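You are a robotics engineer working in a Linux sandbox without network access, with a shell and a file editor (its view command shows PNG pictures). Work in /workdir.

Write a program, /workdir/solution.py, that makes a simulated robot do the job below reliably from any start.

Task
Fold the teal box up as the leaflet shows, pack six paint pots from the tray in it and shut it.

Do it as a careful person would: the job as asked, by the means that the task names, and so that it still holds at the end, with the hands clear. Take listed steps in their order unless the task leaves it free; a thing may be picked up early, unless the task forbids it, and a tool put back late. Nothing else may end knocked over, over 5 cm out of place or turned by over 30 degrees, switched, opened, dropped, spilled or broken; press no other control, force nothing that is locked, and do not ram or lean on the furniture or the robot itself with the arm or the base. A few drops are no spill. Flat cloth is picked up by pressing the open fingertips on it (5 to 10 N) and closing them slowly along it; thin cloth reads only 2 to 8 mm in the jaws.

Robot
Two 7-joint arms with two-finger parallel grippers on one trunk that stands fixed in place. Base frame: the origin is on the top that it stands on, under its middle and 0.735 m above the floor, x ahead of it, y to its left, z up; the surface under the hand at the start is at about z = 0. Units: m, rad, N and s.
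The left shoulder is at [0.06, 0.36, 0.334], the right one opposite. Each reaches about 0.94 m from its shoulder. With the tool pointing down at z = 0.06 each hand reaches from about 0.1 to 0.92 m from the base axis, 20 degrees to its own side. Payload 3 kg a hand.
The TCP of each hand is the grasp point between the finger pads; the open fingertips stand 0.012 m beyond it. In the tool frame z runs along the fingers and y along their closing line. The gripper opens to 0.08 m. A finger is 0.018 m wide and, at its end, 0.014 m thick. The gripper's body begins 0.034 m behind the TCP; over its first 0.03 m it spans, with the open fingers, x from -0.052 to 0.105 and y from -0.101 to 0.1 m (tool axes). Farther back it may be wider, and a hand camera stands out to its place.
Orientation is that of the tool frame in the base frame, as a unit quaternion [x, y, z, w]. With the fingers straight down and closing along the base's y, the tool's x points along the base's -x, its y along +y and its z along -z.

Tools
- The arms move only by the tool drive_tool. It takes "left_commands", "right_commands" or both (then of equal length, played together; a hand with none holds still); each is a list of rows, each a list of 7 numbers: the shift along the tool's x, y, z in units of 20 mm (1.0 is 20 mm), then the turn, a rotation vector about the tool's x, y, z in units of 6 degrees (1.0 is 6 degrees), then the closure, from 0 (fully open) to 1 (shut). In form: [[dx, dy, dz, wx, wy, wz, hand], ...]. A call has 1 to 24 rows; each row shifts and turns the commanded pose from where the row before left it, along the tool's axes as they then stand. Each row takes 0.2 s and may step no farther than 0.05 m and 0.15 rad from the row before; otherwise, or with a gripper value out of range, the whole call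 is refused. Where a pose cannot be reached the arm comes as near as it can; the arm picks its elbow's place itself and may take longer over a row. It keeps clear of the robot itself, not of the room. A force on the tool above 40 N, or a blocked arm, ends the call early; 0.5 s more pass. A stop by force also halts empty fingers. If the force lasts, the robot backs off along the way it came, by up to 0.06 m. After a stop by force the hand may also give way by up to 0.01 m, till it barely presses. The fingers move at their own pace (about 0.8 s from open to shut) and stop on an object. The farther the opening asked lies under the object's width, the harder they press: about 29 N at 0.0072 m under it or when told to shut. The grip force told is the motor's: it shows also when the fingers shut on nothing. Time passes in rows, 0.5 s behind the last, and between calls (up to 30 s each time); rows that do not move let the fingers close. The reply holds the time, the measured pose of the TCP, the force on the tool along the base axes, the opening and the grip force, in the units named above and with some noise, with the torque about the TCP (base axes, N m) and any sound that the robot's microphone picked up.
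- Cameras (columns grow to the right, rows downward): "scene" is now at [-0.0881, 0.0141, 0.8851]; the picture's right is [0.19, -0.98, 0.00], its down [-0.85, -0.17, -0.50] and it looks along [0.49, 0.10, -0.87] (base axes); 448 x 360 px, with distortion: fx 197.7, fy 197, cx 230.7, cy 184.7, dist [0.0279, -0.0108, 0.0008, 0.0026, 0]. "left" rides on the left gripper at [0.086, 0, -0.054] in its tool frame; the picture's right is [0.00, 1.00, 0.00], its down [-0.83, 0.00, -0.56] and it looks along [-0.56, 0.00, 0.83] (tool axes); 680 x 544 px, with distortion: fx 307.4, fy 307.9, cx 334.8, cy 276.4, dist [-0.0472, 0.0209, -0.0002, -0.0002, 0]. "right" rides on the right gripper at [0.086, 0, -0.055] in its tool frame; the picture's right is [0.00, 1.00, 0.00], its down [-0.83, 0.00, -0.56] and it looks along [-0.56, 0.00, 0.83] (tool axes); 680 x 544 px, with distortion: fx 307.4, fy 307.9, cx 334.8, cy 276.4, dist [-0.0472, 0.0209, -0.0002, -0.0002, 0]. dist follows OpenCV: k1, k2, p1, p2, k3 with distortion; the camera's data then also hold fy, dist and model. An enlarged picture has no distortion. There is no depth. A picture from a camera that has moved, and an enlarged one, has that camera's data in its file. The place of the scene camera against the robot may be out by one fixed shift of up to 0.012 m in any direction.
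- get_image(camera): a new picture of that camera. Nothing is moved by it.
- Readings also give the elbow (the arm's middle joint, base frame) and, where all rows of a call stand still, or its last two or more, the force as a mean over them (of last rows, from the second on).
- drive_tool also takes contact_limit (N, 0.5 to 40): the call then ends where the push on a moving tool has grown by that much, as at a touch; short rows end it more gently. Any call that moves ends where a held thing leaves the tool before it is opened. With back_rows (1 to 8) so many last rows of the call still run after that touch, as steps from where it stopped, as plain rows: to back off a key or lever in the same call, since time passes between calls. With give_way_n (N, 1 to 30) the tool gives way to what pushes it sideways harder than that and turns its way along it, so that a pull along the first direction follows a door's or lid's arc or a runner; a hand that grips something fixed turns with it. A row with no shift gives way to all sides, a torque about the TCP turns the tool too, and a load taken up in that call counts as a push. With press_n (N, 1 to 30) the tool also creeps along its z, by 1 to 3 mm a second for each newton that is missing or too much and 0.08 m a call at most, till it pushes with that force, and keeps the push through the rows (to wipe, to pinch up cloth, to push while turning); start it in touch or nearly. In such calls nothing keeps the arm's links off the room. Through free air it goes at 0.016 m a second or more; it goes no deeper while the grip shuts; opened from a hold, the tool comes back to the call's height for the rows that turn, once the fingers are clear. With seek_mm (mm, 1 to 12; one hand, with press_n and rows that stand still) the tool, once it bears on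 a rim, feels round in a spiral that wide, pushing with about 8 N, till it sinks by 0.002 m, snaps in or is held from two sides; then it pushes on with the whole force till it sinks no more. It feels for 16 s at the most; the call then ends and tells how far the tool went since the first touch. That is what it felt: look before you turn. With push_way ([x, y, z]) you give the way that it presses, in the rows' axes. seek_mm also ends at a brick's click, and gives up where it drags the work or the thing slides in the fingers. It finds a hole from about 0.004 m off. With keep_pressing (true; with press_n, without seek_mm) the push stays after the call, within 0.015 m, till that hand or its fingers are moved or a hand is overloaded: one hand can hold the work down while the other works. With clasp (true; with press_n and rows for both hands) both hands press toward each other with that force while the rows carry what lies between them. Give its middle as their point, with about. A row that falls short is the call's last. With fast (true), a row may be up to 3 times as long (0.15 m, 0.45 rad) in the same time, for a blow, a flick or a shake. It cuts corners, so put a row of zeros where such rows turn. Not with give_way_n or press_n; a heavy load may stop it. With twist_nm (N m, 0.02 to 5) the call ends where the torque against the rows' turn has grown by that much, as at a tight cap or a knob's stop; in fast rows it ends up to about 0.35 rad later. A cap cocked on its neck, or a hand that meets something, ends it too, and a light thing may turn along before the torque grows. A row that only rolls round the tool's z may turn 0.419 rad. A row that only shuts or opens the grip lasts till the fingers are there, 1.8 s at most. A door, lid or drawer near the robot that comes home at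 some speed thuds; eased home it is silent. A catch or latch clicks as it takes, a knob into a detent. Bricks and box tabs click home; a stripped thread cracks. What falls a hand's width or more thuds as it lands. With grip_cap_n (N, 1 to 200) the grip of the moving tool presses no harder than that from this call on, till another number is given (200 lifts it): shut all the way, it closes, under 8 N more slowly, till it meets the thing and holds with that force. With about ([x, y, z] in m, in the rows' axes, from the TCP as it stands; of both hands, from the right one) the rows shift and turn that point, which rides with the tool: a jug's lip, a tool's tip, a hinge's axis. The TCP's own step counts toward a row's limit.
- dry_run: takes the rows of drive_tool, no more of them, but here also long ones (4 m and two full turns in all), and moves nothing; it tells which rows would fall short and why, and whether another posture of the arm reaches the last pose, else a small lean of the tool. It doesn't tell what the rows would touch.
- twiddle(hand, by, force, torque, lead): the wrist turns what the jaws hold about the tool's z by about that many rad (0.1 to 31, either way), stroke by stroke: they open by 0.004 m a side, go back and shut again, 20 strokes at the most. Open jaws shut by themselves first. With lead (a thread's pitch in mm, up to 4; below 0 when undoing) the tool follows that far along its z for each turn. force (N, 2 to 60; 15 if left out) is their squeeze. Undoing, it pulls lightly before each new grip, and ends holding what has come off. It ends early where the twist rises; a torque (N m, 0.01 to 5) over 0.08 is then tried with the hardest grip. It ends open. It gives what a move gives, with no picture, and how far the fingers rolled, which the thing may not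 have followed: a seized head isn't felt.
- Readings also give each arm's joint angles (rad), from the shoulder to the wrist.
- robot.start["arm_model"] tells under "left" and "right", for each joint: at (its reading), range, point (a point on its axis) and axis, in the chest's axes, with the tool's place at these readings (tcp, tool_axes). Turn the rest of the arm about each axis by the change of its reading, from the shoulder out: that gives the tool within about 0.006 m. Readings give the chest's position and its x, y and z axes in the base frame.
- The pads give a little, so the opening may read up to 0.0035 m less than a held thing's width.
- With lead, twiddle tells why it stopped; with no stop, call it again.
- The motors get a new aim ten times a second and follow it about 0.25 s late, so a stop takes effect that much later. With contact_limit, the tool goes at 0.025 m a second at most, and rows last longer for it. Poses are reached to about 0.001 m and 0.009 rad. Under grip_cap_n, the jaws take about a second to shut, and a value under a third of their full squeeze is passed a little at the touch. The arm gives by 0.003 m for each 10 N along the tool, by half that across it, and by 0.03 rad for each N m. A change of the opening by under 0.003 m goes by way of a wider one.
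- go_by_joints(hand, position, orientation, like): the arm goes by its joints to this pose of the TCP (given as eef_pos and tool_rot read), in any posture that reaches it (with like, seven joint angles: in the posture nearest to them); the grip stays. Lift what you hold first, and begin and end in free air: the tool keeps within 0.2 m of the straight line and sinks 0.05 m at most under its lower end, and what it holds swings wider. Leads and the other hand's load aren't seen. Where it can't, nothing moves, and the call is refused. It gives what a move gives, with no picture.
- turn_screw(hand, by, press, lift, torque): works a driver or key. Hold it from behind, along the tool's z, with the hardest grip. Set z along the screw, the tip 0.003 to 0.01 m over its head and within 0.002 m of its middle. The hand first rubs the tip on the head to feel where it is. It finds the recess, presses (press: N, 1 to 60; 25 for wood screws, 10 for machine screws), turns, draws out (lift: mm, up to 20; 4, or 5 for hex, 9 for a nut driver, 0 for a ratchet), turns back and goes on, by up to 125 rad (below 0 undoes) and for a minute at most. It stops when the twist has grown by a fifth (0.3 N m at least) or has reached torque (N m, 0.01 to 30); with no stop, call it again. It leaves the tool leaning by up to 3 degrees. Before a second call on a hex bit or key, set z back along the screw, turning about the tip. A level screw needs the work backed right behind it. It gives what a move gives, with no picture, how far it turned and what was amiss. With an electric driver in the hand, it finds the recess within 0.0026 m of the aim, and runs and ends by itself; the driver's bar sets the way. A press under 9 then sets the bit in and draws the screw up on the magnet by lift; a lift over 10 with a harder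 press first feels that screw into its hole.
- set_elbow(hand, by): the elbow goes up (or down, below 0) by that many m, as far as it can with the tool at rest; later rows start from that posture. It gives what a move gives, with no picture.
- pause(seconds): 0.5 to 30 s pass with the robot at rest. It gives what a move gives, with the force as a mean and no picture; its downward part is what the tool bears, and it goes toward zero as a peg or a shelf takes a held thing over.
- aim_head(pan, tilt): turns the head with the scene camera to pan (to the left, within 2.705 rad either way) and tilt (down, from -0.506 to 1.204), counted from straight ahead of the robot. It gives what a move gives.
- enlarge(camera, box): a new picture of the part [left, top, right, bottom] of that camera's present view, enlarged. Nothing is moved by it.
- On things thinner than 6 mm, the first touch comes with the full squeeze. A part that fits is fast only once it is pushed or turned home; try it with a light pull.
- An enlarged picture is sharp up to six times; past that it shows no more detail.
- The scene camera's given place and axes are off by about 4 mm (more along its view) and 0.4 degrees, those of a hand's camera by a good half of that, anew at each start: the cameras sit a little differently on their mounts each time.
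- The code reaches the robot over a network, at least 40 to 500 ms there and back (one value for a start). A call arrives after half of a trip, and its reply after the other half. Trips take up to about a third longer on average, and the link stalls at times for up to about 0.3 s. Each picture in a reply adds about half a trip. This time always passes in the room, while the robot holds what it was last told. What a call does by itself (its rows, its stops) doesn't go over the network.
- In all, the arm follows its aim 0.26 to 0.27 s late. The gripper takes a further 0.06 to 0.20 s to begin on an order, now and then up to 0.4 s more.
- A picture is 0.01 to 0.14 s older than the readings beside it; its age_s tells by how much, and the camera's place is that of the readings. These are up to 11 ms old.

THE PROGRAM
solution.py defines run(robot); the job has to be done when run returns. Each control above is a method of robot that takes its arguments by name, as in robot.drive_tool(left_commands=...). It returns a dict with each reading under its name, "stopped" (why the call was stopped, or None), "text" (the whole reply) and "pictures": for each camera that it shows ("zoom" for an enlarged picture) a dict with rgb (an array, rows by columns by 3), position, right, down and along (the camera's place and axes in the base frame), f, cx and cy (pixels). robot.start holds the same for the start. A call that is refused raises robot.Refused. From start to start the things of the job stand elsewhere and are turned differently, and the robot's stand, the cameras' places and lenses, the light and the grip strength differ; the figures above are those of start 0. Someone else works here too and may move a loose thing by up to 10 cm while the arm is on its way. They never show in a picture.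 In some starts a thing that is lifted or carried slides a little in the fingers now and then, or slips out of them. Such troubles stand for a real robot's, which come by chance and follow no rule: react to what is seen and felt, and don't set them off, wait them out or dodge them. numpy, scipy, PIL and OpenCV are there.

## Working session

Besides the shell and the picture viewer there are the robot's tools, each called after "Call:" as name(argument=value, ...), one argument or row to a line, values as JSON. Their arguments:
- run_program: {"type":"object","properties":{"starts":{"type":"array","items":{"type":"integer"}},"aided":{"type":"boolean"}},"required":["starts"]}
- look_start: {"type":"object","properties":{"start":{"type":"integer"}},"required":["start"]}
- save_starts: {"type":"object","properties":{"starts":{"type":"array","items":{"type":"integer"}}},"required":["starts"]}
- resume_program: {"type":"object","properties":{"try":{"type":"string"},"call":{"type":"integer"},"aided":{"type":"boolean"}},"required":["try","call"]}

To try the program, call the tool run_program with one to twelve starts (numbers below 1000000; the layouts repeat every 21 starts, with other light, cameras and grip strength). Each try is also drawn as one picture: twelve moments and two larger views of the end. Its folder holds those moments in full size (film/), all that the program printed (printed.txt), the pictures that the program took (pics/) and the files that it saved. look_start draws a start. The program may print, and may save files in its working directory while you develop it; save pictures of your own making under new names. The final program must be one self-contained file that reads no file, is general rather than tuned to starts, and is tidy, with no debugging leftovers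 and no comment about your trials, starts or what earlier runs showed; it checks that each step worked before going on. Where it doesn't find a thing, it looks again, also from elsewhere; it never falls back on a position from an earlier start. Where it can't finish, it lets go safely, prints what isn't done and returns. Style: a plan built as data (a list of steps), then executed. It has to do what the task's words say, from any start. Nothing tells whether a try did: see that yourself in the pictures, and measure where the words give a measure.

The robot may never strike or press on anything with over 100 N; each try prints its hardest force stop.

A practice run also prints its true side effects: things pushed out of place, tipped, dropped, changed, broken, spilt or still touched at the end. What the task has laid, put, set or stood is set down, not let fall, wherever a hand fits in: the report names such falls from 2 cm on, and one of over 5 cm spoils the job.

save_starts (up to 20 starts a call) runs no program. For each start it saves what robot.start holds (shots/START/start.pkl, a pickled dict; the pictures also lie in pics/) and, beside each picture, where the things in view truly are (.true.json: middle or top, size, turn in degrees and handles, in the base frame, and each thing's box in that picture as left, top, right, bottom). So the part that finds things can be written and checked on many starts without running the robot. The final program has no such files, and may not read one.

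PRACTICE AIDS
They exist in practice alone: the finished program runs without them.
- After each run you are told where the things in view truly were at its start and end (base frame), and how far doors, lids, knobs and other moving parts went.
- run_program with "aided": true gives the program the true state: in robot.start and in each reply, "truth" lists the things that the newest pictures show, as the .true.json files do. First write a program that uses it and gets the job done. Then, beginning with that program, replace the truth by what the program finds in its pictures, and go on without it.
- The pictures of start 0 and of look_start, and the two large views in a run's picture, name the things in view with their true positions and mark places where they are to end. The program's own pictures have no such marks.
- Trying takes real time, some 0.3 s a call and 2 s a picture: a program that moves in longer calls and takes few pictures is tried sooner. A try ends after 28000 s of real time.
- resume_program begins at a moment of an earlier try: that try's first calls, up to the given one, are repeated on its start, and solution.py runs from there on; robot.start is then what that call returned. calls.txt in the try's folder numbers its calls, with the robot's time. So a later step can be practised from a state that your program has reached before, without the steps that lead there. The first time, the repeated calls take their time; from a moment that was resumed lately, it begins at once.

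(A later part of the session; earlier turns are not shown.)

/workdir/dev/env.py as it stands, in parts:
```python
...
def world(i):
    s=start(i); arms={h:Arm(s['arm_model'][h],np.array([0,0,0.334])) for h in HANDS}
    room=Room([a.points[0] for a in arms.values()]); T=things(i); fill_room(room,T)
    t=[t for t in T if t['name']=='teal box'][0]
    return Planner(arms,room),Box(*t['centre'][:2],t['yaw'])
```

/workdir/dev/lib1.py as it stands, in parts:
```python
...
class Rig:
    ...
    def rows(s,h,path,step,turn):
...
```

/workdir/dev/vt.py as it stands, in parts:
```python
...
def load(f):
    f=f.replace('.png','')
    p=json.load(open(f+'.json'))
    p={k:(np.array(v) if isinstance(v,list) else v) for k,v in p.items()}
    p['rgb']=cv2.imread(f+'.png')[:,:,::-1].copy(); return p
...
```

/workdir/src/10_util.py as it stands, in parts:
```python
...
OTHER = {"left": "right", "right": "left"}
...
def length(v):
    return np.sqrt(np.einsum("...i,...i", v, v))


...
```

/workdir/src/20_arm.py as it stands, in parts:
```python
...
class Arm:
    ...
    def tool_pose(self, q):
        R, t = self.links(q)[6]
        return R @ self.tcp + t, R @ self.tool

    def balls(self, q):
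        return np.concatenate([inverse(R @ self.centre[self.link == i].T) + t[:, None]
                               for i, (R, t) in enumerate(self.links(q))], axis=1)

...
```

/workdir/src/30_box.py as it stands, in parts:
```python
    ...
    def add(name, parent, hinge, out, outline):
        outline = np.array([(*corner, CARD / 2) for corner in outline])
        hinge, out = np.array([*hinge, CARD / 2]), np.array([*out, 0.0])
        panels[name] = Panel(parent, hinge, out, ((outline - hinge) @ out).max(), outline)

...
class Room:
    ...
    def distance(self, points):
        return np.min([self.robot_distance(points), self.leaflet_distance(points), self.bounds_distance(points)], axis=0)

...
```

```bash
cd /workdir && for f in dev/harness.py dev/mk.py dev/mock.py dev/x.py dev/env.py dev/truthroom.py dev/t6.py dev/t7.py dev/lg.sh dev/mont.py dev/vt.py dev/base.py; do echo "### $f"; cat $f; done; ls runs | tail -5; ls runs/026_start11
```

```text
### dev/harness.py


# ---- dev harness
import pickle,os,time,traceback
np.set_printoptions(suppress=True,precision=3,linewidth=200)
_LOG=None; T0=time.time()
def log(*a):
    global _LOG
    if _LOG is None: _LOG=open('log.txt','w')
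    print(*a,file=_LOG,flush=True)
SHORT={n:''.join(w[0] for w in n.split()).upper() for n in PANELS}; SHORT.update({'lid':'LID','lid flap':'FLAP'})
class Spy:
    def __init__(s,robot,start): s.r=robot; s.start=start; s.Refused=robot.Refused; s.n=N0; s.job=None
    def __getattr__(s,name):
        def call(**kw):
            s.n+=1; j=s.job
            try: r=getattr(s.r,name)(**kw)
            except s.Refused as e:
                pickle.dump((s.n,name,kw,str(e)),open('rec.pkl','ab')); log(s.n,'REFUSED',name,e); raise
            pickle.dump((s.n,name,kw,{k:v for k,v in r.items() if k!='pictures'}),open('rec.pkl','ab'))
            if name in('drive_tool','go_by_joints') and j and j.box:
                h=kw.get('hand') or ('left' if 'left_commands' in kw else 'right'); B=j.box.axes
                f=lambda h:np.round(np.array(r.get(h+'_mean force',r[h+'_force']))@B,1)
                ex=[l for l in r['text'].split('\n') if not l.startswith(('time','left_','right_','chest','head','left joints','right joints','stops so'))]
                if name=='go_by_joints': log('%d t%.0f %s swing dq=%.2f'%(s.n,r['time'],h[0],abs(np.array(r[h+'_joint angles'])-kw['like']).max()),*ex)
                else: log('%d t%.0f %s'%(s.n,r['time'],h[0]),np.round(j.box.local(np.array(r[h+'_eef_pos'])),1),'F',f(h),'o%.0f'%(r[h+'_opening']*1000),'h%.0f'%f(OTHER[h])[2],*ex)
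            return r
        return call
def project_(p,P):
    d=np.asarray(P,float)-p['position']; z=d@p['along']
    return np.array([p['cx']+p['f']*(d@p['right'])/z,p['cy']+p['f']*(d@p['down'])/z])
class TruthJob(Job):
    def __init__(s,robot):
        st=dict(robot.start)
        if 'arm_model' not in st: st['arm_model']=MODEL
        if 'left_eef_pos' not in st: st.update(robot.pause(seconds=0.5))
        s.spy=Spy(robot,st); super().__init__(s.spy); s.spy.job=s
        s.box=None
        if STATE: s.box=Box(*STATE['place'],STATE['folds']); s.room.leaflet=np.array(STATE['leaflet']); s.room.tray=np.array(STATE['tray']); s.room.pots=[np.array(p) for p in STATE['pots']]; s.sp=s.spy.get_image(camera='scene')['pictures']['scene']
        else: fill_room(s.room,st['truth']); s.eat(st); s.sp=st['pictures']['scene']
    def eat(s,r):
        out=[]
        for t in r.get('truth') or []:
            if t['name']=='teal box': s.box=Box(*t['centre'][:2],t['yaw'],s.box.folds if s.box else {}); out.append('@%s%s'%(s.box.place,' tilt%d'%t['tilt'] if t['tilt'] else ''))
        for t in r.get('truth') or []:
            if t['name'][9:] in PANELS and 'now' in t:
                n=t['name'][9:]; a=t['now'] if abs(t['now'])>1.5 else 0
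                if abs(a-s.shown.get(n,0))>1.2: out.append('%s=%.0f'%(SHORT[n],a)); s.shown[n]=a
                s.box.folds[n]=a
        log('    T',*out)
    shown={}
    def look(s,*a,at=(0,30,20),w=45):
        u,v=project_(s.sp,s.box.world(at)); s.eat(s.spy.enlarge(camera='scene',box=[int(u-w),int(v-w*0.8),int(u+w),int(v+w*0.8)]))
    def begin(s,*options):
        for o in options:
            w=o.path.legs[1][0]; R=s.box.axes.T@w.R
            log('  opt %s c%.2f p%s cam%.0f lean%s gap%d'%(o.hand[0],o.cost,np.round(s.box.local(w.p)[:2]),bearing(R[:,0]),np.round(np.degrees(-R[:2,2])),w.gap))
        return super().begin(*options)
    def mark(s,tag):
        log('==',tag,'call',s.spy.n,'real %.0f cpu %.0f'%(time.time()-T0,time.process_time()))
        with open('states.txt','a') as f: print(repr((s.spy.n,dict(place=s.box.place.tolist(),folds={k:float(v) for k,v in s.box.folds.items()},leaflet=s.room.leaflet.tolist(),tray=s.room.tray.tolist(),pots=[p.tolist() for p in s.room.pots]))),file=f)
    def rise(s):
        for h in HANDS:
            p,R=s.rig.aim[h]
            if p[2]<0.31: s.rig.shift(h,(0.31-p[2])*UP)
        s.park()
    def park(s): s.let_go(); assert s.travel([(h,s.parked(h),0) for h in HANDS])
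def run(robot):
    try: main(TruthJob(robot))
    except Exception: log(traceback.format_exc()[-500:])
### dev/mk.py
# usage: mk.py exp.py [runprefix call]
import sys,glob,pickle,os
os.chdir('/workdir')
s=''.join(open(f).read() for f in sorted(glob.glob('src/*.py')))
state=None; n0=0
if len(sys.argv)>2:
    n0=int(sys.argv[3]); S=dict(eval(l) for l in open(glob.glob('runs/'+sys.argv[2]+'*')[0]+'/states.txt')); state=S[min(S,key=lambda k:abs(k-n0))]
s+='\nMODEL=%r\nSTATE=%r\nN0=%d\n'%(pickle.load(open('shots/0/start.pkl','rb'))['arm_model'],state,n0)
s+=open('dev/truthroom.py').read()+open('dev/harness.py').read()+open(sys.argv[1]).read()
open('solution.py','w').write(s)
### dev/mock.py
exec(open('/workdir/dev/env.py').read())
class Fake:
    class Refused(Exception): pass
    def __init__(s,i):
        s.start=start(i); s.arms={h:Arm(s.start['arm_model'][h],np.array([0,0,0.334])) for h in HANDS}
        s.q={h:np.array(s.start[h+'_joint angles']) for h in HANDS}; s.o={h:0.08 for h in HANDS}; s.t=0; s.n=0
        s.aim={h:[a[0] for a in s.arms[h].tool_pose(s.q[h][None])] for h in HANDS}
    def reply(s):
        r=dict(stopped=None,text='',time=s.t); s.n+=1
        for h in HANDS:
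            p,R=s.aim[h]; r.update({h+'_eef_pos':p,h+'_tool_rot':Rotation.from_matrix(R).as_quat(),h+'_joint angles':s.q[h],h+'_opening':s.o[h],h+'_force':[0,0,0]})
        return r
    def drive_tool(s,**kw):
        for h in HANDS:
            rows=kw.get(h+'_commands',[]); assert len(rows)<=24
            for i,r in enumerate(rows):
                p,R=s.aim[h]; assert length(np.array(r[:3]))<=2.5 and length(np.array(r[3:6]))<1.43
                s.aim[h]=p,R=p+R@r[:3]*0.02,R@Rotation.from_rotvec(np.array(r[3:6])*6,degrees=True).as_matrix(); s.o[h]=0.08*(1-r[6]); s.t+=0.2
                if i%3==2 or i==len(rows)-1:
                    s.q[h]=s.arms[h].follow(s.q[h][None],p[None],R[None])[0]; assert s.arms[h].slack(s.q[h])>-0.02,(h,s.q[h])
        s.t+=0.8; return s.reply()
    def go_by_joints(s,hand,position,orientation,like):
        s.t+=1.3+abs(s.q[hand]-like).max(); s.q[hand]=np.array(like); s.aim[hand]=np.array(position),Rotation.from_quat(orientation).as_matrix(); return s.reply()
class MockJob(Job):
    quiet=False
    def __init__(s,i):
        s.fake=Fake(i); super().__init__(s.fake); T=things(i); fill_room(s.room,T); t=[t for t in T if t['name']=='teal box'][0]; s.box=Box(*t['centre'][:2],t['yaw']); s.t0=time.time()
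    def look(s,*a,**k): pass
    def mark(s,tag): print('==',tag,'t=%.0f calls %d cpu %.0f'%(s.fake.t,s.fake.n,time.time()-s.t0),s.box.place,flush=True)
    def begin(s,*options):
        out=[]
        for o in options:
            w=o.path.legs[1][0]; R=s.box.axes.T@w.R
            out.append(' %s c%.2f p%s cam%.0f lean%s gap%d'%(o.hand[0],o.cost,np.round(s.box.local(w.p)[:2]),bearing(R[:,0]),np.round(np.degrees(-R[:2,2])),w.gap))
        ok=super().begin(*options)
        if not s.quiet: print(*out,'' if ok else 'NO ROUTE')
        return ok
    def rise(s):
        for h in HANDS:
            p,R=s.rig.aim[h]
            if p[2]<0.31: s.rig.shift(h,(0.31-p[2])*UP)
        s.park()
    def park(s): s.let_go(); assert s.travel([(h,s.parked(h),0) for h in HANDS])
log=print
if __name__=='__main__' and len(sys.argv)>2:
    exec(open(sys.argv[1]).read()); j=MockJob(int(sys.argv[2]))
    if len(sys.argv)>3:
        S=dict(eval(l) for l in open(glob.glob('runs/'+sys.argv[3]+'*')[0]+'/states.txt')); st=S[min(S,key=lambda k:abs(k-int(sys.argv[4])))]
        j.rise(); j.box=Box(*st['place'],st['folds']); j.room.pots=[np.array(p) for p in st['pots']]
    main(j)
### dev/x.py
def main(j):
    j.pry('left side',(-55,-25,0,25,55),((-55,-60),(10,60)),side_leans=(0,)); j.let_go(); j.mark('pried')
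    j.pry('right side',(-55,-25,0,25,55),((-10,-60),(55,60)),side_leans=(0,),gap=80,out_leans=(3.5,)); j.let_go(); j.mark('pried')
### dev/env.py
import sys,glob,pickle,time,json,os
os.chdir('/workdir')
for f in sorted(glob.glob('/workdir/src/*.py')): exec(compile(open(f).read(),f,'exec'))
np.set_printoptions(suppress=True,precision=3,linewidth=200)
def start(i): return pickle.load(open(f'shots/{i}/start.pkl','rb'))
def things(i):
    T=[]
    for c in ('scene','left','right'):
        for t in json.load(open(f'shots/{i}/pics/000_{c}.true.json'))['things']:
            if 'centre' in t and not any(u['name']==t['name'] and u['centre']==t['centre'] for u in T): T.append(t)
    return T
exec(open('dev/truthroom.py').read())
def world(i):
    s=start(i); arms={h:Arm(s['arm_model'][h],np.array([0,0,0.334])) for h in HANDS}
    room=Room([a.points[0] for a in arms.values()]); T=things(i); fill_room(room,T)
    t=[t for t in T if t['name']=='teal box'][0]
    return Planner(arms,room),Box(*t['centre'][:2],t['yaw'])
### dev/truthroom.py
def fill_room(room,T):
    for t in T:
        if t['name']=='box leaflet':
            room.leaflet=np.r_[(t['centre']-heading(t['yaw']+90)*0.0965)[:2],t['yaw']]
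    room.pots=[np.r_[t['centre'][:2],0.031] for t in T if t['name']=='paint pot']
    P=np.array(room.pots)[:,:2]; m=P.mean(0); room.tray=np.r_[m,bearing(np.linalg.svd(P-m)[2][0])]
### dev/t6.py
exec(open('/workdir/dev/env.py').read())
pl,b0=world(int(sys.argv[1])); box=Box(*map(float,sys.argv[2:5])); rng=np.random.default_rng(0)
def desc(o):
    w=o.path.legs[1][0]; R=box.axes.T@w.R
    return '%s c%.2f p%s cam%.0f lean%s gap%d'%(o.hand[0],o.cost,np.round(box.local(w.p)[:2]),bearing(R[:,0]),np.round(np.degrees(-R[:2,2])),w.gap)
def test(tag,paths,area,states):
    t=time.time(); W=pl.options(box,paths); t1=time.time()
    H=pl.options(box,hold_paths(box,area,states,lambda s:0,rng),hands={OTHER[o.hand] for o in W},fingers=True,keep=2); t2=time.time()
    P=pl.pairs(W,H)
    print('%-22s'%tag,len(W),len(H),'t %.1f %.1f %.1f'%(t1-t,t2-t1,time.time()-t2),*(['%.2f'%P[0][0],desc(P[0][1]),'|',desc(P[0][2])] if P else ['NONE']),flush=True)
for n,area in (('left side',((-65,-62),(50,62))),('right side',((-50,-62),(65,62)))):
    test('pry '+n,pry_paths(box,n,(-55,-25,0,25,55)),area,[{n:a} for a in (30,65)]); box.folds[n]=30
    test('sweep '+n,sweep_paths(box,n,(-55,0,55),142),area,[{n:a} for a in (60,90,120,142)]); box.folds[n]=80
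for n in ('left front ear','right front ear','left back ear','right back ear'):
    test(n,ear_paths(box,n),((-65,-170),(65,260)),[{n:a} for a in (0,40,80,120,150)]); box.folds[n]=80
n='inner wall'
test('pry front',pry_paths(box,n,(-18,0,18)),((-65,-62),(65,260)),[{n:65}]); box.folds[n]=20
test('roll',roll_paths(box),((-65,-10),(65,45)),[rolled(90,45),rolled(90,90)])
### dev/t7.py
exec(open('/workdir/dev/env.py').read())
def recs(run):
    f=open(glob.glob('runs/'+run+'*')[0]+'/rec.pkl','rb'); out=[]
    while True:
        try: out.append(pickle.load(f))
        except EOFError: return out
pl,b=world(11); last=None; k=0
for n,name,kw,r in recs(sys.argv[1]):
    if isinstance(r,str) and k<14:
        k+=1; h=kw['hand']; A=pl.arms[h]; q0=np.array(last[h+'_joint angles']); q=np.array(kw['like']); Q=np.linspace(q0,q,30)
        ob=pl.arms[OTHER[h]].balls(np.array([last[OTHER[h]+'_joint angles']])); c=pl.between(A.balls(Q),ob)[:,0]*1e3
        print(n,h[0],np.round(q0,1),np.round(q,1),np.round(kw['position'],2),'%.0f %.0f %.0f room %.0f'%(c[0],c.min(),c[-1],pl.arm_room(h,Q).min()*1e3))
    elif 'left_eef_pos' in r: last=r
### dev/lg.sh
#!/bin/bash
cd /workdir; d=$(ls -d runs/${1}* | tail -1); echo $d $(date +%T); cat $d/log.txt | grep -v 'swing dq=0.0[0-9]$' | grep -v '^ *[~^]*$' | grep -v '^ *T$' | sed "s/  */ /g; s/\[ /[/g; s/ \]/]/g; s/'//g; s/\. / /g; s/\.\]/]/g" | cut -c1-260
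### dev/mont.py
import sys,glob,cv2,numpy as np,os
# usage: mont.py run cols scale pattern...
run=sorted(glob.glob('/workdir/runs/'+sys.argv[1]+'*'))[-1]; cols=int(sys.argv[2]); w=int(sys.argv[3])
fs=[f for p in sys.argv[4:] for f in sorted(glob.glob(run+'/'+p))]
ims=[]
for f in fs:
    im=cv2.imread(f); im=cv2.resize(im,(w,int(w*0.8)),interpolation=cv2.INTER_AREA if im.shape[1]>w else cv2.INTER_CUBIC)
    im=(255*(im/255.)**0.7).astype(np.uint8)
    cv2.putText(im,os.path.basename(f)[:-4],(3,14),0,0.45,(0,255,255),1); ims.append(im)
while len(ims)%cols: ims.append(ims[0]*0)
cv2.imwrite('/workdir/my/m.jpg',np.vstack([np.hstack(ims[i:i+cols]) for i in range(0,len(ims),cols)]),[1,88]); print(len(fs))
### dev/vt.py
import sys; sys.path.insert(0,'/workdir/dev')
from base import *
def load(f):
    f=f.replace('.png','')
    p=json.load(open(f+'.json'))
    p={k:(np.array(v) if isinstance(v,list) else v) for k,v in p.items()}
    p['rgb']=cv2.imread(f+'.png')[:,:,::-1].copy(); return p
def rectify(p,c,B,xr,yr,res,z=0.003):
    xs=np.arange(xr[0],xr[1],res); ys=np.arange(yr[1],yr[0],-res)
    X,Y=np.meshgrid(xs,ys); P=np.stack([X,Y,np.full_like(X,z)],-1)@B.T+c
    uv=project(p,P).astype(np.float32)
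    return cv2.remap(p['rgb'],uv[...,0],uv[...,1],cv2.INTER_CUBIC)
def save(f,rgb,g=1): cv2.imwrite('/workdir/my/'+f,np.clip(rgb[:,:,::-1].astype(float)*g,0,255).astype(np.uint8))
### dev/base.py
import numpy as np, cv2, pickle, os, json, time
from scipy.spatial.transform import Rotation as Rot
np.set_printoptions(suppress=True,precision=4,linewidth=200)
def unit(v):
    v=np.asarray(v,float); return v/np.linalg.norm(v)
def frame(z,x):
    z=unit(z); x=np.asarray(x,float); x=unit(x-z*(x@z)); return np.column_stack([x,np.cross(z,x),z])
def Rz(a): return Rot.from_euler('z',a).as_matrix()
def project(p,P):
    d=np.asarray(P,float)-p['position']; z=d@p['along']
    x=(d@p['right'])/z; y=(d@p['down'])/z
    if p.get('dist') is not None:
        k1,k2,p1,p2,k3=p['dist']; r2=x*x+y*y; g=1+k1*r2+k2*r2*r2+k3*r2**3
        x,y=x*g+2*p1*x*y+p2*(r2+2*x*x), y*g+p1*(r2+2*y*y)+2*p2*x*y
    return np.stack([p['cx']+p['f']*x,p['cy']+p.get('fy',p['f'])*y],-1)
_LOG=None
def log(*a):
    global _LOG
    if _LOG is None: _LOG=open('log.txt','w')
    print(*a,file=_LOG,flush=True)
022_start11
023_start11
024_start11
025_start11
026_start11
calls.txt
film
film.png
log.txt
pics
printed.txt
rec.pkl
solution.py
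states.txt
```

View /workdir/start0/pics/000_scene.png

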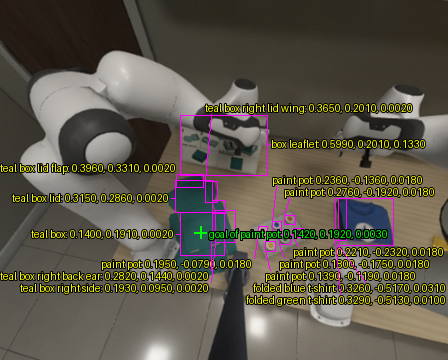

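```bash
cd /workdir && python3 dev/t7.py 026; cat > dev/t8.py <<'E'
exec(open('/workdir/dev/env.py').read())
def recs(run):
    f=open(glob.glob('runs/'+run+'*')[0]+'/rec.pkl','rb'); out=[]
    while True:
        try: out.append(pickle.load(f))
        except EOFError: return out
pl,b=world(11)
seen=set()
for run in sys.argv[1:]:
  last=None
  for n,name,kw,r in recs(run):
    if name=='go_by_joints' and last:
        h=kw['hand']; A=pl.arms[h]; q=np.array(kw['like']); qo=np.array(last[OTHER[h]+'_joint angles'])
        a=A.balls(q[None])[0]; o=pl.arms[OTHER[h]].balls(qo[None])[0]
        D=spatial.distance.cdist(a,o)-A.radius[:,None]-A.radius
        i,j=np.unravel_index(D.argmin(),D.shape)
        key=(tuple(np.round(q,1)),tuple(np.round(qo,1)),isinstance(r,str))
        if D.min()<0.08 and key not in seen:
            seen.add(key); print(run,n,h[0],'REF' if isinstance(r,str) else 'ok ','%.0f'%(D.min()*1e3),(i,A.link[i]),(j,A.link[j]),np.round(q,1),np.round(qo,1), r[-90:] if isinstance(r,str) else '')
    if not isinstance(r,str) and 'left_eef_pos' in r: last=r
E
python3 dev/t8.py 025 026 | sed 's/np.int64//g; s/  */ /g'
```

```text
52 r [ 0.6  0.5  0.7  2.2 -0.6  0.6  0.5] [ 1.   0.4  0.1  2.3 -0.1  0.4 -0. ] [0.28 0.14 0.1 ] 38 32 32 room 49
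56 r [ 0.6  0.5  0.8  2.2 -0.6  0.6  0.5] [ 1.   0.4  0.1  2.3 -0.1  0.4 -0. ] [0.28 0.14 0.1 ] 34 33 33 room 57
59 l [-0.3 -0.6 -0.1  2.7 -0.   1.  -0.3] [-0.9  0.2  1.2  2.7 -0.4  0.4 -1.1] [0.41 0.21 0.1 ] 129 33 33 room 91
61 l [-0.4 -0.4  0.1  2.8 -0.   0.8 -0.5] [-0.9  0.2  1.2  2.7 -0.4  0.4 -1.1] [0.41 0.21 0.1 ] 130 33 33 room 91
63 l [-0.3 -0.6 -0.1  2.7 -0.   1.  -0.3] [-0.9  0.2  1.2  2.7 -0.4  0.4 -1.1] [0.41 0.21 0.1 ] 130 33 33 room 91
65 l [-0.8 -0.2  0.7  2.6 -0.1  0.7 -0.9] [-0.9  0.2  1.2  2.7 -0.4  0.4 -1.1] [0.41 0.21 0.1 ] 132 33 33 room 83
68 l [-0.8 -0.2  0.7  2.6 -0.1  0.7 -0.9] [-0.9  0.2  1.2  2.7 -0.4  0.4 -1.1] [0.41 0.21 0.1 ] 131 34 34 room 83
74 l [-0.8  0.3  1.1  2.5 -0.4  0.6 -1.2] [-0.9  0.2  1.2  2.7 -0.4  0.4 -1.1] [0.41 0.21 0.1 ] 74 34 34 room 50
77 r [-0.1 -0.7 -0.1  2.8 -0.   1.1 -0.1] [ 1.   0.4  0.1  2.3 -0.1  0.4 -0. ] [0.28 0.14 0.1 ] 478 32 32 room 94
81 r [ 1.   0.1  0.2  2.5 -0.   0.5 -0. ] [ 1.   0.4  0.1  2.3 -0.1  0.4 -0. ] [0.28 0.14 0.1 ] 85 33 33 room 69
82 r [ 1.   0.1  0.2  2.5 -0.   0.5 -0. ] [ 1.   0.4  0.1  2.3 -0.1  0.4 -0. ] [0.28 0.14 0.1 ] 85 33 33 room 69
84 r [ 1.   0.1  0.2  2.4 -0.   0.5 -0.1] [ 1.   0.4  0.1  2.3 -0.1  0.4 -0. ] [0.28 0.14 0.1 ] 80 33 33 room 80
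86 r [ 1.   0.1  0.2  2.4 -0.   0.5 -0.1] [ 1.   0.4  0.1  2.3 -0.1  0.4 -0. ] [0.28 0.14 0.1 ] 79 33 33 room 80
89 r [ 1.   0.1  0.2  2.4 -0.   0.5 -0.1] [ 1.1  0.3  0.1  2.3 -0.1  0.4  0. ] [0.26 0.14 0.12] 80 46 46 room 80
025 51 r ok 55 ((22), (6)) ((22), (6)) [ 1.3 0. -0.2 2.6 0. 0.4 -0.7] [ 0.9 0. -0.5 2.8 0.1 0.5 -0. ] 
025 53 r ok 56 ((26), (6)) ((28), (6)) [ 0.3 0.6 1.1 2.3 -0.9 0.7 -3.1] [ 0.9 0. -0.5 2.8 0.1 0.5 -0. ] 
025 55 r ok 5 ((26), (6)) ((22), (6)) [ 1.3 0.1 -0.2 2.5 0.1 0.5 1.3] [ 0.9 0. -0.5 2.8 0.1 0.5 -0. ] 
025 56 r ok 16 ((26), (6)) ((22), (6)) [ 0.6 0.1 0.4 2.6 -0.1 0.5 1.6] [ 0.9 0. -0.5 2.8 0.1 0.5 -0. ] 
025 57 r REF 48 ((26), (6)) ((22), (6)) [ 1.1 0.2 0.1 2.5 -0. 0.5 1.7] [ 0.9 0. -0.5 2.8 0.1 0.5 -0. ] it found no way there; nothing moved
025 59 r ok 44 ((28), (6)) ((22), (6)) [ 0.6 0.4 0.7 2.3 -0.5 0.6 -1.3] [ 0.9 0. -0.5 2.8 0.1 0.5 -0. ] 
025 60 r ok 33 ((22), (6)) ((22), (6)) [ 1. 0.2 0.2 2.4 -0.1 0.5 -0. ] [ 0.9 0. -0.5 2.8 0.1 0.5 -0. ] 
025 61 r ok 35 ((26), (6)) ((22), (6)) [ 1.4 0.2 -0.2 2.5 0.1 0.4 1.4] [ 0.9 0. -0.5 2.8 0.1 0.5 -0. ] 
025 62 r ok 37 ((22), (6)) ((22), (6)) [ 0.7 0.2 0.6 2.5 -0.3 0.5 -0.6] [ 0.9 0. -0.5 2.8 0.1 0.5 -0. ] 
025 63 r ok 69 ((27), (6)) ((22), (6)) [ 1.6 0.1 -0.4 2.6 0.1 0.5 0.1] [ 0.9 0. -0.5 2.8 0.1 0.5 -0. ] 
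025 64 r ok 47 ((28), (6)) ((22), (6)) [ 0.4 0.4 0.9 2.4 -0.6 0.5 -2. ] [ 0.9 0. -0.5 2.8 0.1 0.5 -0. ] 
025 65 r ok 15 ((28), (6)) ((22), (6)) [ 1.4 0.2 -0.2 2.5 0.1 0.5 -3.3] [ 0.9 0. -0.5 2.8 0.1 0.5 -0. ] 
026 33 r ok 53 ((22), (6)) ((27), (6)) [ 0.6 0.5 0.8 2.2 -0.6 0.6 0.6] [-1.5 1.1 1.5 2.8 -1.1 1. -1.9] 
026 50 l ok 37 ((0), (0)) ((35), (6)) [-0.8 0.5 1.5 2.6 -0.7 0.6 -1.3] [ 0.6 0.5 0.7 2.2 -0.6 0.6 0.5] 
026 51 l ok 39 ((0), (0)) ((35), (6)) [-0.9 0.2 1.2 2.7 -0.4 0.4 -1.1] [ 0.6 0.5 0.7 2.2 -0.6 0.6 0.5] 
026 52 r REF 32 ((27), (6)) ((22), (6)) [ 1. 0.4 0.1 2.3 -0.1 0.4 -0. ] [-0.9 0.2 1.2 2.7 -0.4 0.4 -1.1] it found no way there; nothing moved
026 53 l ok 37 ((0), (0)) ((35), (6)) [-0.8 0.2 1.2 2.5 -0.4 0.6 -1.2] [ 0.6 0.5 0.7 2.2 -0.6 0.6 0.5] 
026 55 r ok 34 ((34), (6)) ((0), (0)) [ 0.6 0.5 0.8 2.2 -0.6 0.6 0.5] [-0.9 0.2 1.2 2.7 -0.4 0.4 -1.2] 
026 56 r REF 33 ((27), (6)) ((22), (6)) [ 1. 0.4 0.1 2.3 -0.1 0.4 -0. ] [-0.9 0.2 1.2 2.7 -0.4 0.4 -1.2] it found no way there; nothing moved
026 57 l ok 31 ((0), (0)) ((34), (6)) [-0.3 -0.6 -0. 2.7 -0. 1. -0.3] [ 0.6 0.5 0.8 2.2 -0.6 0.6 0.5] 
026 59 l REF 33 ((22), (6)) ((27), (6)) [-0.9 0.2 1.2 2.7 -0.4 0.4 -1.1] [ 1. 0.4 0.1 2.3 -0.1 0.4 -0. ] it found no way there; nothing moved
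026 73 l ok 74 ((22), (6)) ((22), (6)) [-0.8 0.3 1.1 2.5 -0.5 0.6 -1.2] [ 1. 0.4 0.1 2.3 -0.1 0.4 -0. ] 
026 81 r REF 33 ((27), (6)) ((22), (6)) [ 1. 0.4 0.1 2.3 -0.1 0.4 -0. ] [-0.8 0.2 1.1 2.7 -0.4 0.4 -1.2] it found no way there; nothing moved
026 83 r ok 79 ((27), (6)) ((30), (6)) [ 1. 0.1 0.2 2.4 -0. 0.5 -0.1] [-0.8 0.2 1.1 2.7 -0.4 0.4 -1.2] 
026 85 l ok 79 ((30), (6)) ((27), (6)) [-0.6 0.1 1. 2.7 -0.2 0.4 -1.3] [ 1. 0.1 0.2 2.4 -0. 0.5 -0.1] 
026 86 r REF 33 ((27), (6)) ((22), (6)) [ 1. 0.4 0.1 2.3 -0.1 0.4 -0. ] [-0.6 0.1 0.9 2.7 -0.2 0.4 -1.3] it found no way there; nothing moved
026 87 l ok 75 ((22), (6)) ((27), (6)) [-0.5 0.2 0.9 2.6 -0.3 0.5 -1.2] [ 1. 0.1 0.2 2.4 -0. 0.5 -0.1] 
026 89 r REF 46 ((27), (6)) ((22), (6)) [ 1.1 0.3 0.1 2.3 -0.1 0.4 0. ] [-0.6 0.1 0.9 2.7 -0.2 0.4 -1.3] it found no way there; nothing moved
026 92 l REF 33 ((22), (6)) ((27), (6)) [-0.6 0.1 1. 2.7 -0.2 0.4 -1.3] [ 1. 0.4 0.1 2.3 -0.1 0.4 0. ] it found no way there; nothing moved
026 95 l ok 72 ((22), (6)) ((27), (6)) [-0.2 -0.3 0.4 2.8 -0.1 0.7 -0.8] [ 1. 0.4 0.1 2.3 -0.1 0.4 -0. ] 
026 108 l REF 40 ((22), (6)) ((27), (6)) [-0.4 0.1 0.7 2.7 -0.3 0.8 -1. ] [ 1. 0.4 0.1 2.3 -0.1 0.4 0. ] it found no way there; nothing moved
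026 114 r REF 48 ((27), (6)) ((32), (6)) [ 0.9 0.2 0.1 2.3 0. 0.5 -0.2] [-0.6 0.1 0.9 2.7 -0.2 0.4 -1.3] it found no way there; nothing moved
026 119 r REF 33 ((27), (6)) ((22), (6)) [ 1. 0.4 0.1 2.3 -0.1 0.4 -0. ] [ 0.1 0.1 0.3 2.7 -0. 0.4 -1.4] it found no way there; nothing moved
026 120 r ok 63 ((27), (6)) ((32), (6)) [ 0.9 0.1 0.1 2.4 0. 0.5 -0.2] [ 0.1 0.1 0.3 2.7 -0. 0.4 -1.4] 
026 124 l REF 33 ((22), (6)) ((27), (6)) [ 0.1 0.1 0.3 2.7 -0. 0.4 -1.4] [ 1. 0.4 0.1 2.3 -0.1 0.4 -0. ] it found no way there; nothing moved
026 127 l REF 37 ((22), (6)) ((22), (6)) [ 0.1 0. 0.3 2.6 -0. 0.5 -1.4] [ 1. 0.4 0.1 2.3 -0.1 0.4 -0. ] it found no way there; nothing moved
026 135 l REF 42 ((22), (6)) ((27), (6)) [ 0. 0. 0.3 2.8 0. 0.4 -1.5] [ 1. 0.4 0.1 2.3 -0.1 0.4 -0. ] it found no way there; nothing moved
026 144 r ok 48 ((26), (6)) ((27), (6)) [ 0.9 0.4 0. 2.1 0.1 0.6 -0.4] [-0.7 0.2 0.6 2.8 -2.3 -0.3 0.9] 
```

```bash
cd /workdir && cat > dev/t8.py <<'E'
exec(open('/workdir/dev/env.py').read())
def recs(run):
    f=open(glob.glob('runs/'+run+'*')[0]+'/rec.pkl','rb'); out=[]
    while True:
        try: out.append(pickle.load(f))
        except EOFError: return out
pl,b=world(11)
seen=set(); rows=[]
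for run in sys.argv[1:]:
  last=None
  for n,name,kw,r in recs(run):
    if name=='go_by_joints' and last:
        h=kw['hand']; A=pl.arms[h]; q=np.array(kw['like']); qo=np.array(last[OTHER[h]+'_joint angles']); B=pl.arms[OTHER[h]]
        a=A.balls(q[None])[0]; o=B.balls(qo[None])[0]
        D=spatial.distance.cdist(a,o)-A.radius[:,None]-A.radius
        (p,),(R,)=A.tool_pose(q[None]); (po,),(Ro,)=B.tool_pose(qo[None])
        key=(tuple(np.round(q,1)),tuple(np.round(qo,1)),isinstance(r,str))
        if D[22:,22:].min()<0.07 and key not in seen:
            seen.add(key); rows.append((length(p-po),' '.join(map(str,(run,n,'REF' if isinstance(r,str) else 'ok ','hand %.0f'%(D[22:,22:].min()*1e3),'fore %.0f'%(min(D[13:22,13:].min(),D[13:,13:22].min())*1e3),'tcp %.0f'%(length(p-po)*1e3),np.round((po-p)@R*1e3),np.round((p-po)@Ro*1e3))))))
    if not isinstance(r,str) and 'left_eef_pos' in r: last=r
for r in sorted(rows): print(r[1])
E
python3 dev/t8.py 025 026 | sed 's/np.int64//g; s/  */ /g'
```

```text
026 52 REF hand 32 fore 66 tcp 157 [-117. -104. 14.] [-106. -115. 3.]
026 119 REF hand 33 fore 42 tcp 157 [-117. -103. 14.] [-107. -115. 3.]
026 124 REF hand 33 fore 42 tcp 157 [-107. -115. 3.] [-117. -104. 14.]
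026 81 REF hand 33 fore 65 tcp 157 [-117. -104. 14.] [-107. -115. 3.]
026 86 REF hand 33 fore 54 tcp 158 [-118. -104. 15.] [-107. -115. 3.]
026 56 REF hand 33 fore 66 tcp 158 [-118. -104. 14.] [-108. -115. 3.]
026 92 REF hand 33 fore 55 tcp 158 [-108. -115. 4.] [-118. -104. 13.]
026 144 ok hand 48 fore 119 tcp 158 [-103. 120. 1.] [-134. 64. 53.]
026 59 REF hand 33 fore 67 tcp 158 [-108. -115. 3.] [-118. -105. 14.]
026 114 REF hand 48 fore 59 tcp 160 [-126. -42. 90.] [-129. -58. -75.]
026 135 REF hand 42 fore 47 tcp 163 [-118. -111. 16.] [-129. -99. 2.]
026 108 REF hand 40 fore 63 tcp 167 [-136. -95. -21.] [-161. -40. 23.]
026 127 REF hand 37 fore 39 tcp 172 [ -83. -146. 37.] [-100. -138. -21.]
026 89 REF hand 46 fore 64 tcp 173 [-123. -116. 35.] [-114. -130. -16.]
026 120 ok hand 63 fore 74 tcp 175 [-147. -29. 90.] [-151. -48. -73.]
026 33 ok hand 53 fore 138 tcp 179 [ -80. -159. -6.] [-165. -3. 68.]
025 61 ok hand 35 fore 74 tcp 188 [-89. 165. 6.] [ 81. -168. 17.]
025 65 ok hand 15 fore 80 tcp 189 [180. 56. 19.] [ 65. -178. 1.]
025 55 ok hand 5 fore 71 tcp 191 [-44. 182. 35.] [ 33. -187. -22.]
025 60 ok hand 33 fore 72 tcp 192 [-155. -110. 31.] [ 105. -161. -4.]
025 57 REF hand 48 fore 74 tcp 208 [-78. 190. 32.] [ 103. -180. -5.]
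025 59 ok hand 44 fore 79 tcp 215 [192. -96. 18.] [ 172. -128. 20.]
025 56 ok hand 16 fore 102 tcp 219 [ 61. 207. 38.] [ -11. -216. -31.]
025 63 ok hand 69 fore 110 tcp 219 [-214. 2. 45.] [ 65. -208. -24.]
025 62 ok hand 37 fore 81 tcp 220 [ -36. -216. 15.] [ 123. -182. 16.]
025 64 ok hand 47 fore 98 tcp 225 [225. 11. 11.] [ 147. -169. 24.]
025 51 ok hand 55 fore 128 tcp 236 [-163. -166. 35.] [ 57. -228. -15.]
025 53 ok hand 56 fore 92 tcp 240 [-12. 238. 22.] [ 187. -148. 20.]
026 55 ok hand 69 fore 101 tcp 255 [ -99. -235. 14.] [-101. -235. 0.]
026 50 ok hand 64 fore 91 tcp 261 [-107. -232. 55.] [ 59. -249. -56.]
```

```bash
cd /workdir && cat > dev/t8.py <<'E'
exec(open('/workdir/dev/env.py').read())
def recs(run):
    f=open(glob.glob('runs/'+run+'*')[0]+'/rec.pkl','rb'); out=[]
    while True:
        try: out.append(pickle.load(f))
        except EOFError: return out
pl,b=world(11)
seen=set(); rows=[]; DD=[]; ok=[]
for run in sys.argv[1:]:
  last=None
  for n,name,kw,r in recs(run):
    if name=='go_by_joints' and last:
        h=kw['hand']; A=pl.arms[h]; q=np.array(kw['like']); qo=np.array(last[OTHER[h]+'_joint angles']); B=pl.arms[OTHER[h]]
        if not isinstance(r,str): q=np.array(r[h+'_joint angles'])
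        a=A.balls(q[None])[0]; o=B.balls(qo[None])[0]
        D=spatial.distance.cdist(a,o)-A.radius[:,None]-A.radius
        if h=='right': D=D.T
        key=(tuple(np.round(q,1)),tuple(np.round(qo,1)),isinstance(r,str))
        if D[13:,13:].min()<0.09 and key not in seen:
            seen.add(key); DD.append(D); ok.append(not isinstance(r,str)); E=D.copy(); E[22:,22:]=9; E[:13]=9; E[:,:13]=9
            rows.append((E.min(),run,n,h[0],'REF' if isinstance(r,str) else 'ok ',tuple(map(int,np.unravel_index(E.argmin(),E.shape))),'col %.0f'%(D[32:,32:].min()*1e3),'up %.0f'%(min(D[:13].min(),D[:,:13].min())*1e3)))
    if not isinstance(r,str) and 'left_eef_pos' in r: last=r
for r in sorted(rows)[:34]: print('%.0f'%(r[0]*1e3),*r[1:])
A=pl.arms['left']; print(list(zip(range(99),A.link.tolist(),A.radius.tolist()))[13:])
E
python3 dev/t8.py 025 026 | sed 's/np.int64//g; s/  */ /g'
```

```text
39 026 127 l REF (20, 35) col 91 up 137
42 026 124 l REF (20, 34) col 79 up 136
42 026 119 r REF (20, 34) col 79 up 136
47 026 135 l REF (20, 34) col 85 up 136
54 026 86 r REF (20, 34) col 80 up 130
55 026 92 l REF (20, 34) col 79 up 131
59 026 114 r REF (21, 27) col 61 up 161
63 026 108 l REF (20, 34) col 82 up 130
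64 026 89 r REF (20, 33) col 95 up 117
65 026 81 r REF (20, 34) col 79 up 131
66 026 56 r REF (20, 34) col 79 up 132
66 026 52 r REF (20, 34) col 79 up 132
67 026 59 l REF (20, 34) col 79 up 132
71 025 55 r ok (20, 31) col 108 up 229
71 025 60 r ok (20, 34) col 118 up 163
73 026 120 r ok (21, 27) col 78 up 193
74 025 57 r REF (20, 31) col 133 up 161
74 025 61 r ok (20, 34) col 112 up 184
79 025 59 r ok (20, 34) col 145 up 99
80 025 65 r ok (20, 34) col 112 up 201
82 025 62 r ok (20, 30) col 146 up 188
88 026 95 l ok (20, 35) col 111 up 131
88 026 87 l ok (20, 32) col 112 up 134
90 026 85 l ok (20, 32) col 110 up 135
91 026 50 l ok (20, 20) col 159 up 37
92 025 53 r ok (20, 31) col 170 up 73
98 025 64 r ok (20, 34) col 153 up 123
100 026 83 r ok (20, 32) col 110 up 139
102 026 73 l ok (20, 34) col 134 up 130
102 026 55 r ok (20, 30) col 170 up 34
102 025 56 r ok (21, 31) col 129 up 267
106 026 80 r ok (20, 32) col 120 up 134
110 025 63 r ok (20, 33) col 138 up 206
116 026 54 l ok (20, 30) col 178 up 38
[(13, 4, 0.06), (14, 4, 0.06), (15, 4, 0.06), (16, 4, 0.045), (17, 4, 0.035), (18, 4, 0.037), (19, 4, 0.055), (20, 4, 0.055), (21, 5, 0.05), (22, 6, 0.033), (23, 6, 0.033), (24, 6, 0.033), (25, 6, 0.033), (26, 6, 0.033), (27, 6, 0.025), (28, 6, 0.027), (29, 6, 0.02), (30, 6, 0.03), (31, 6, 0.02), (32, 6, 0.046), (33, 6, 0.047), (34, 6, 0.049), (35, 6, 0.049)]
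```

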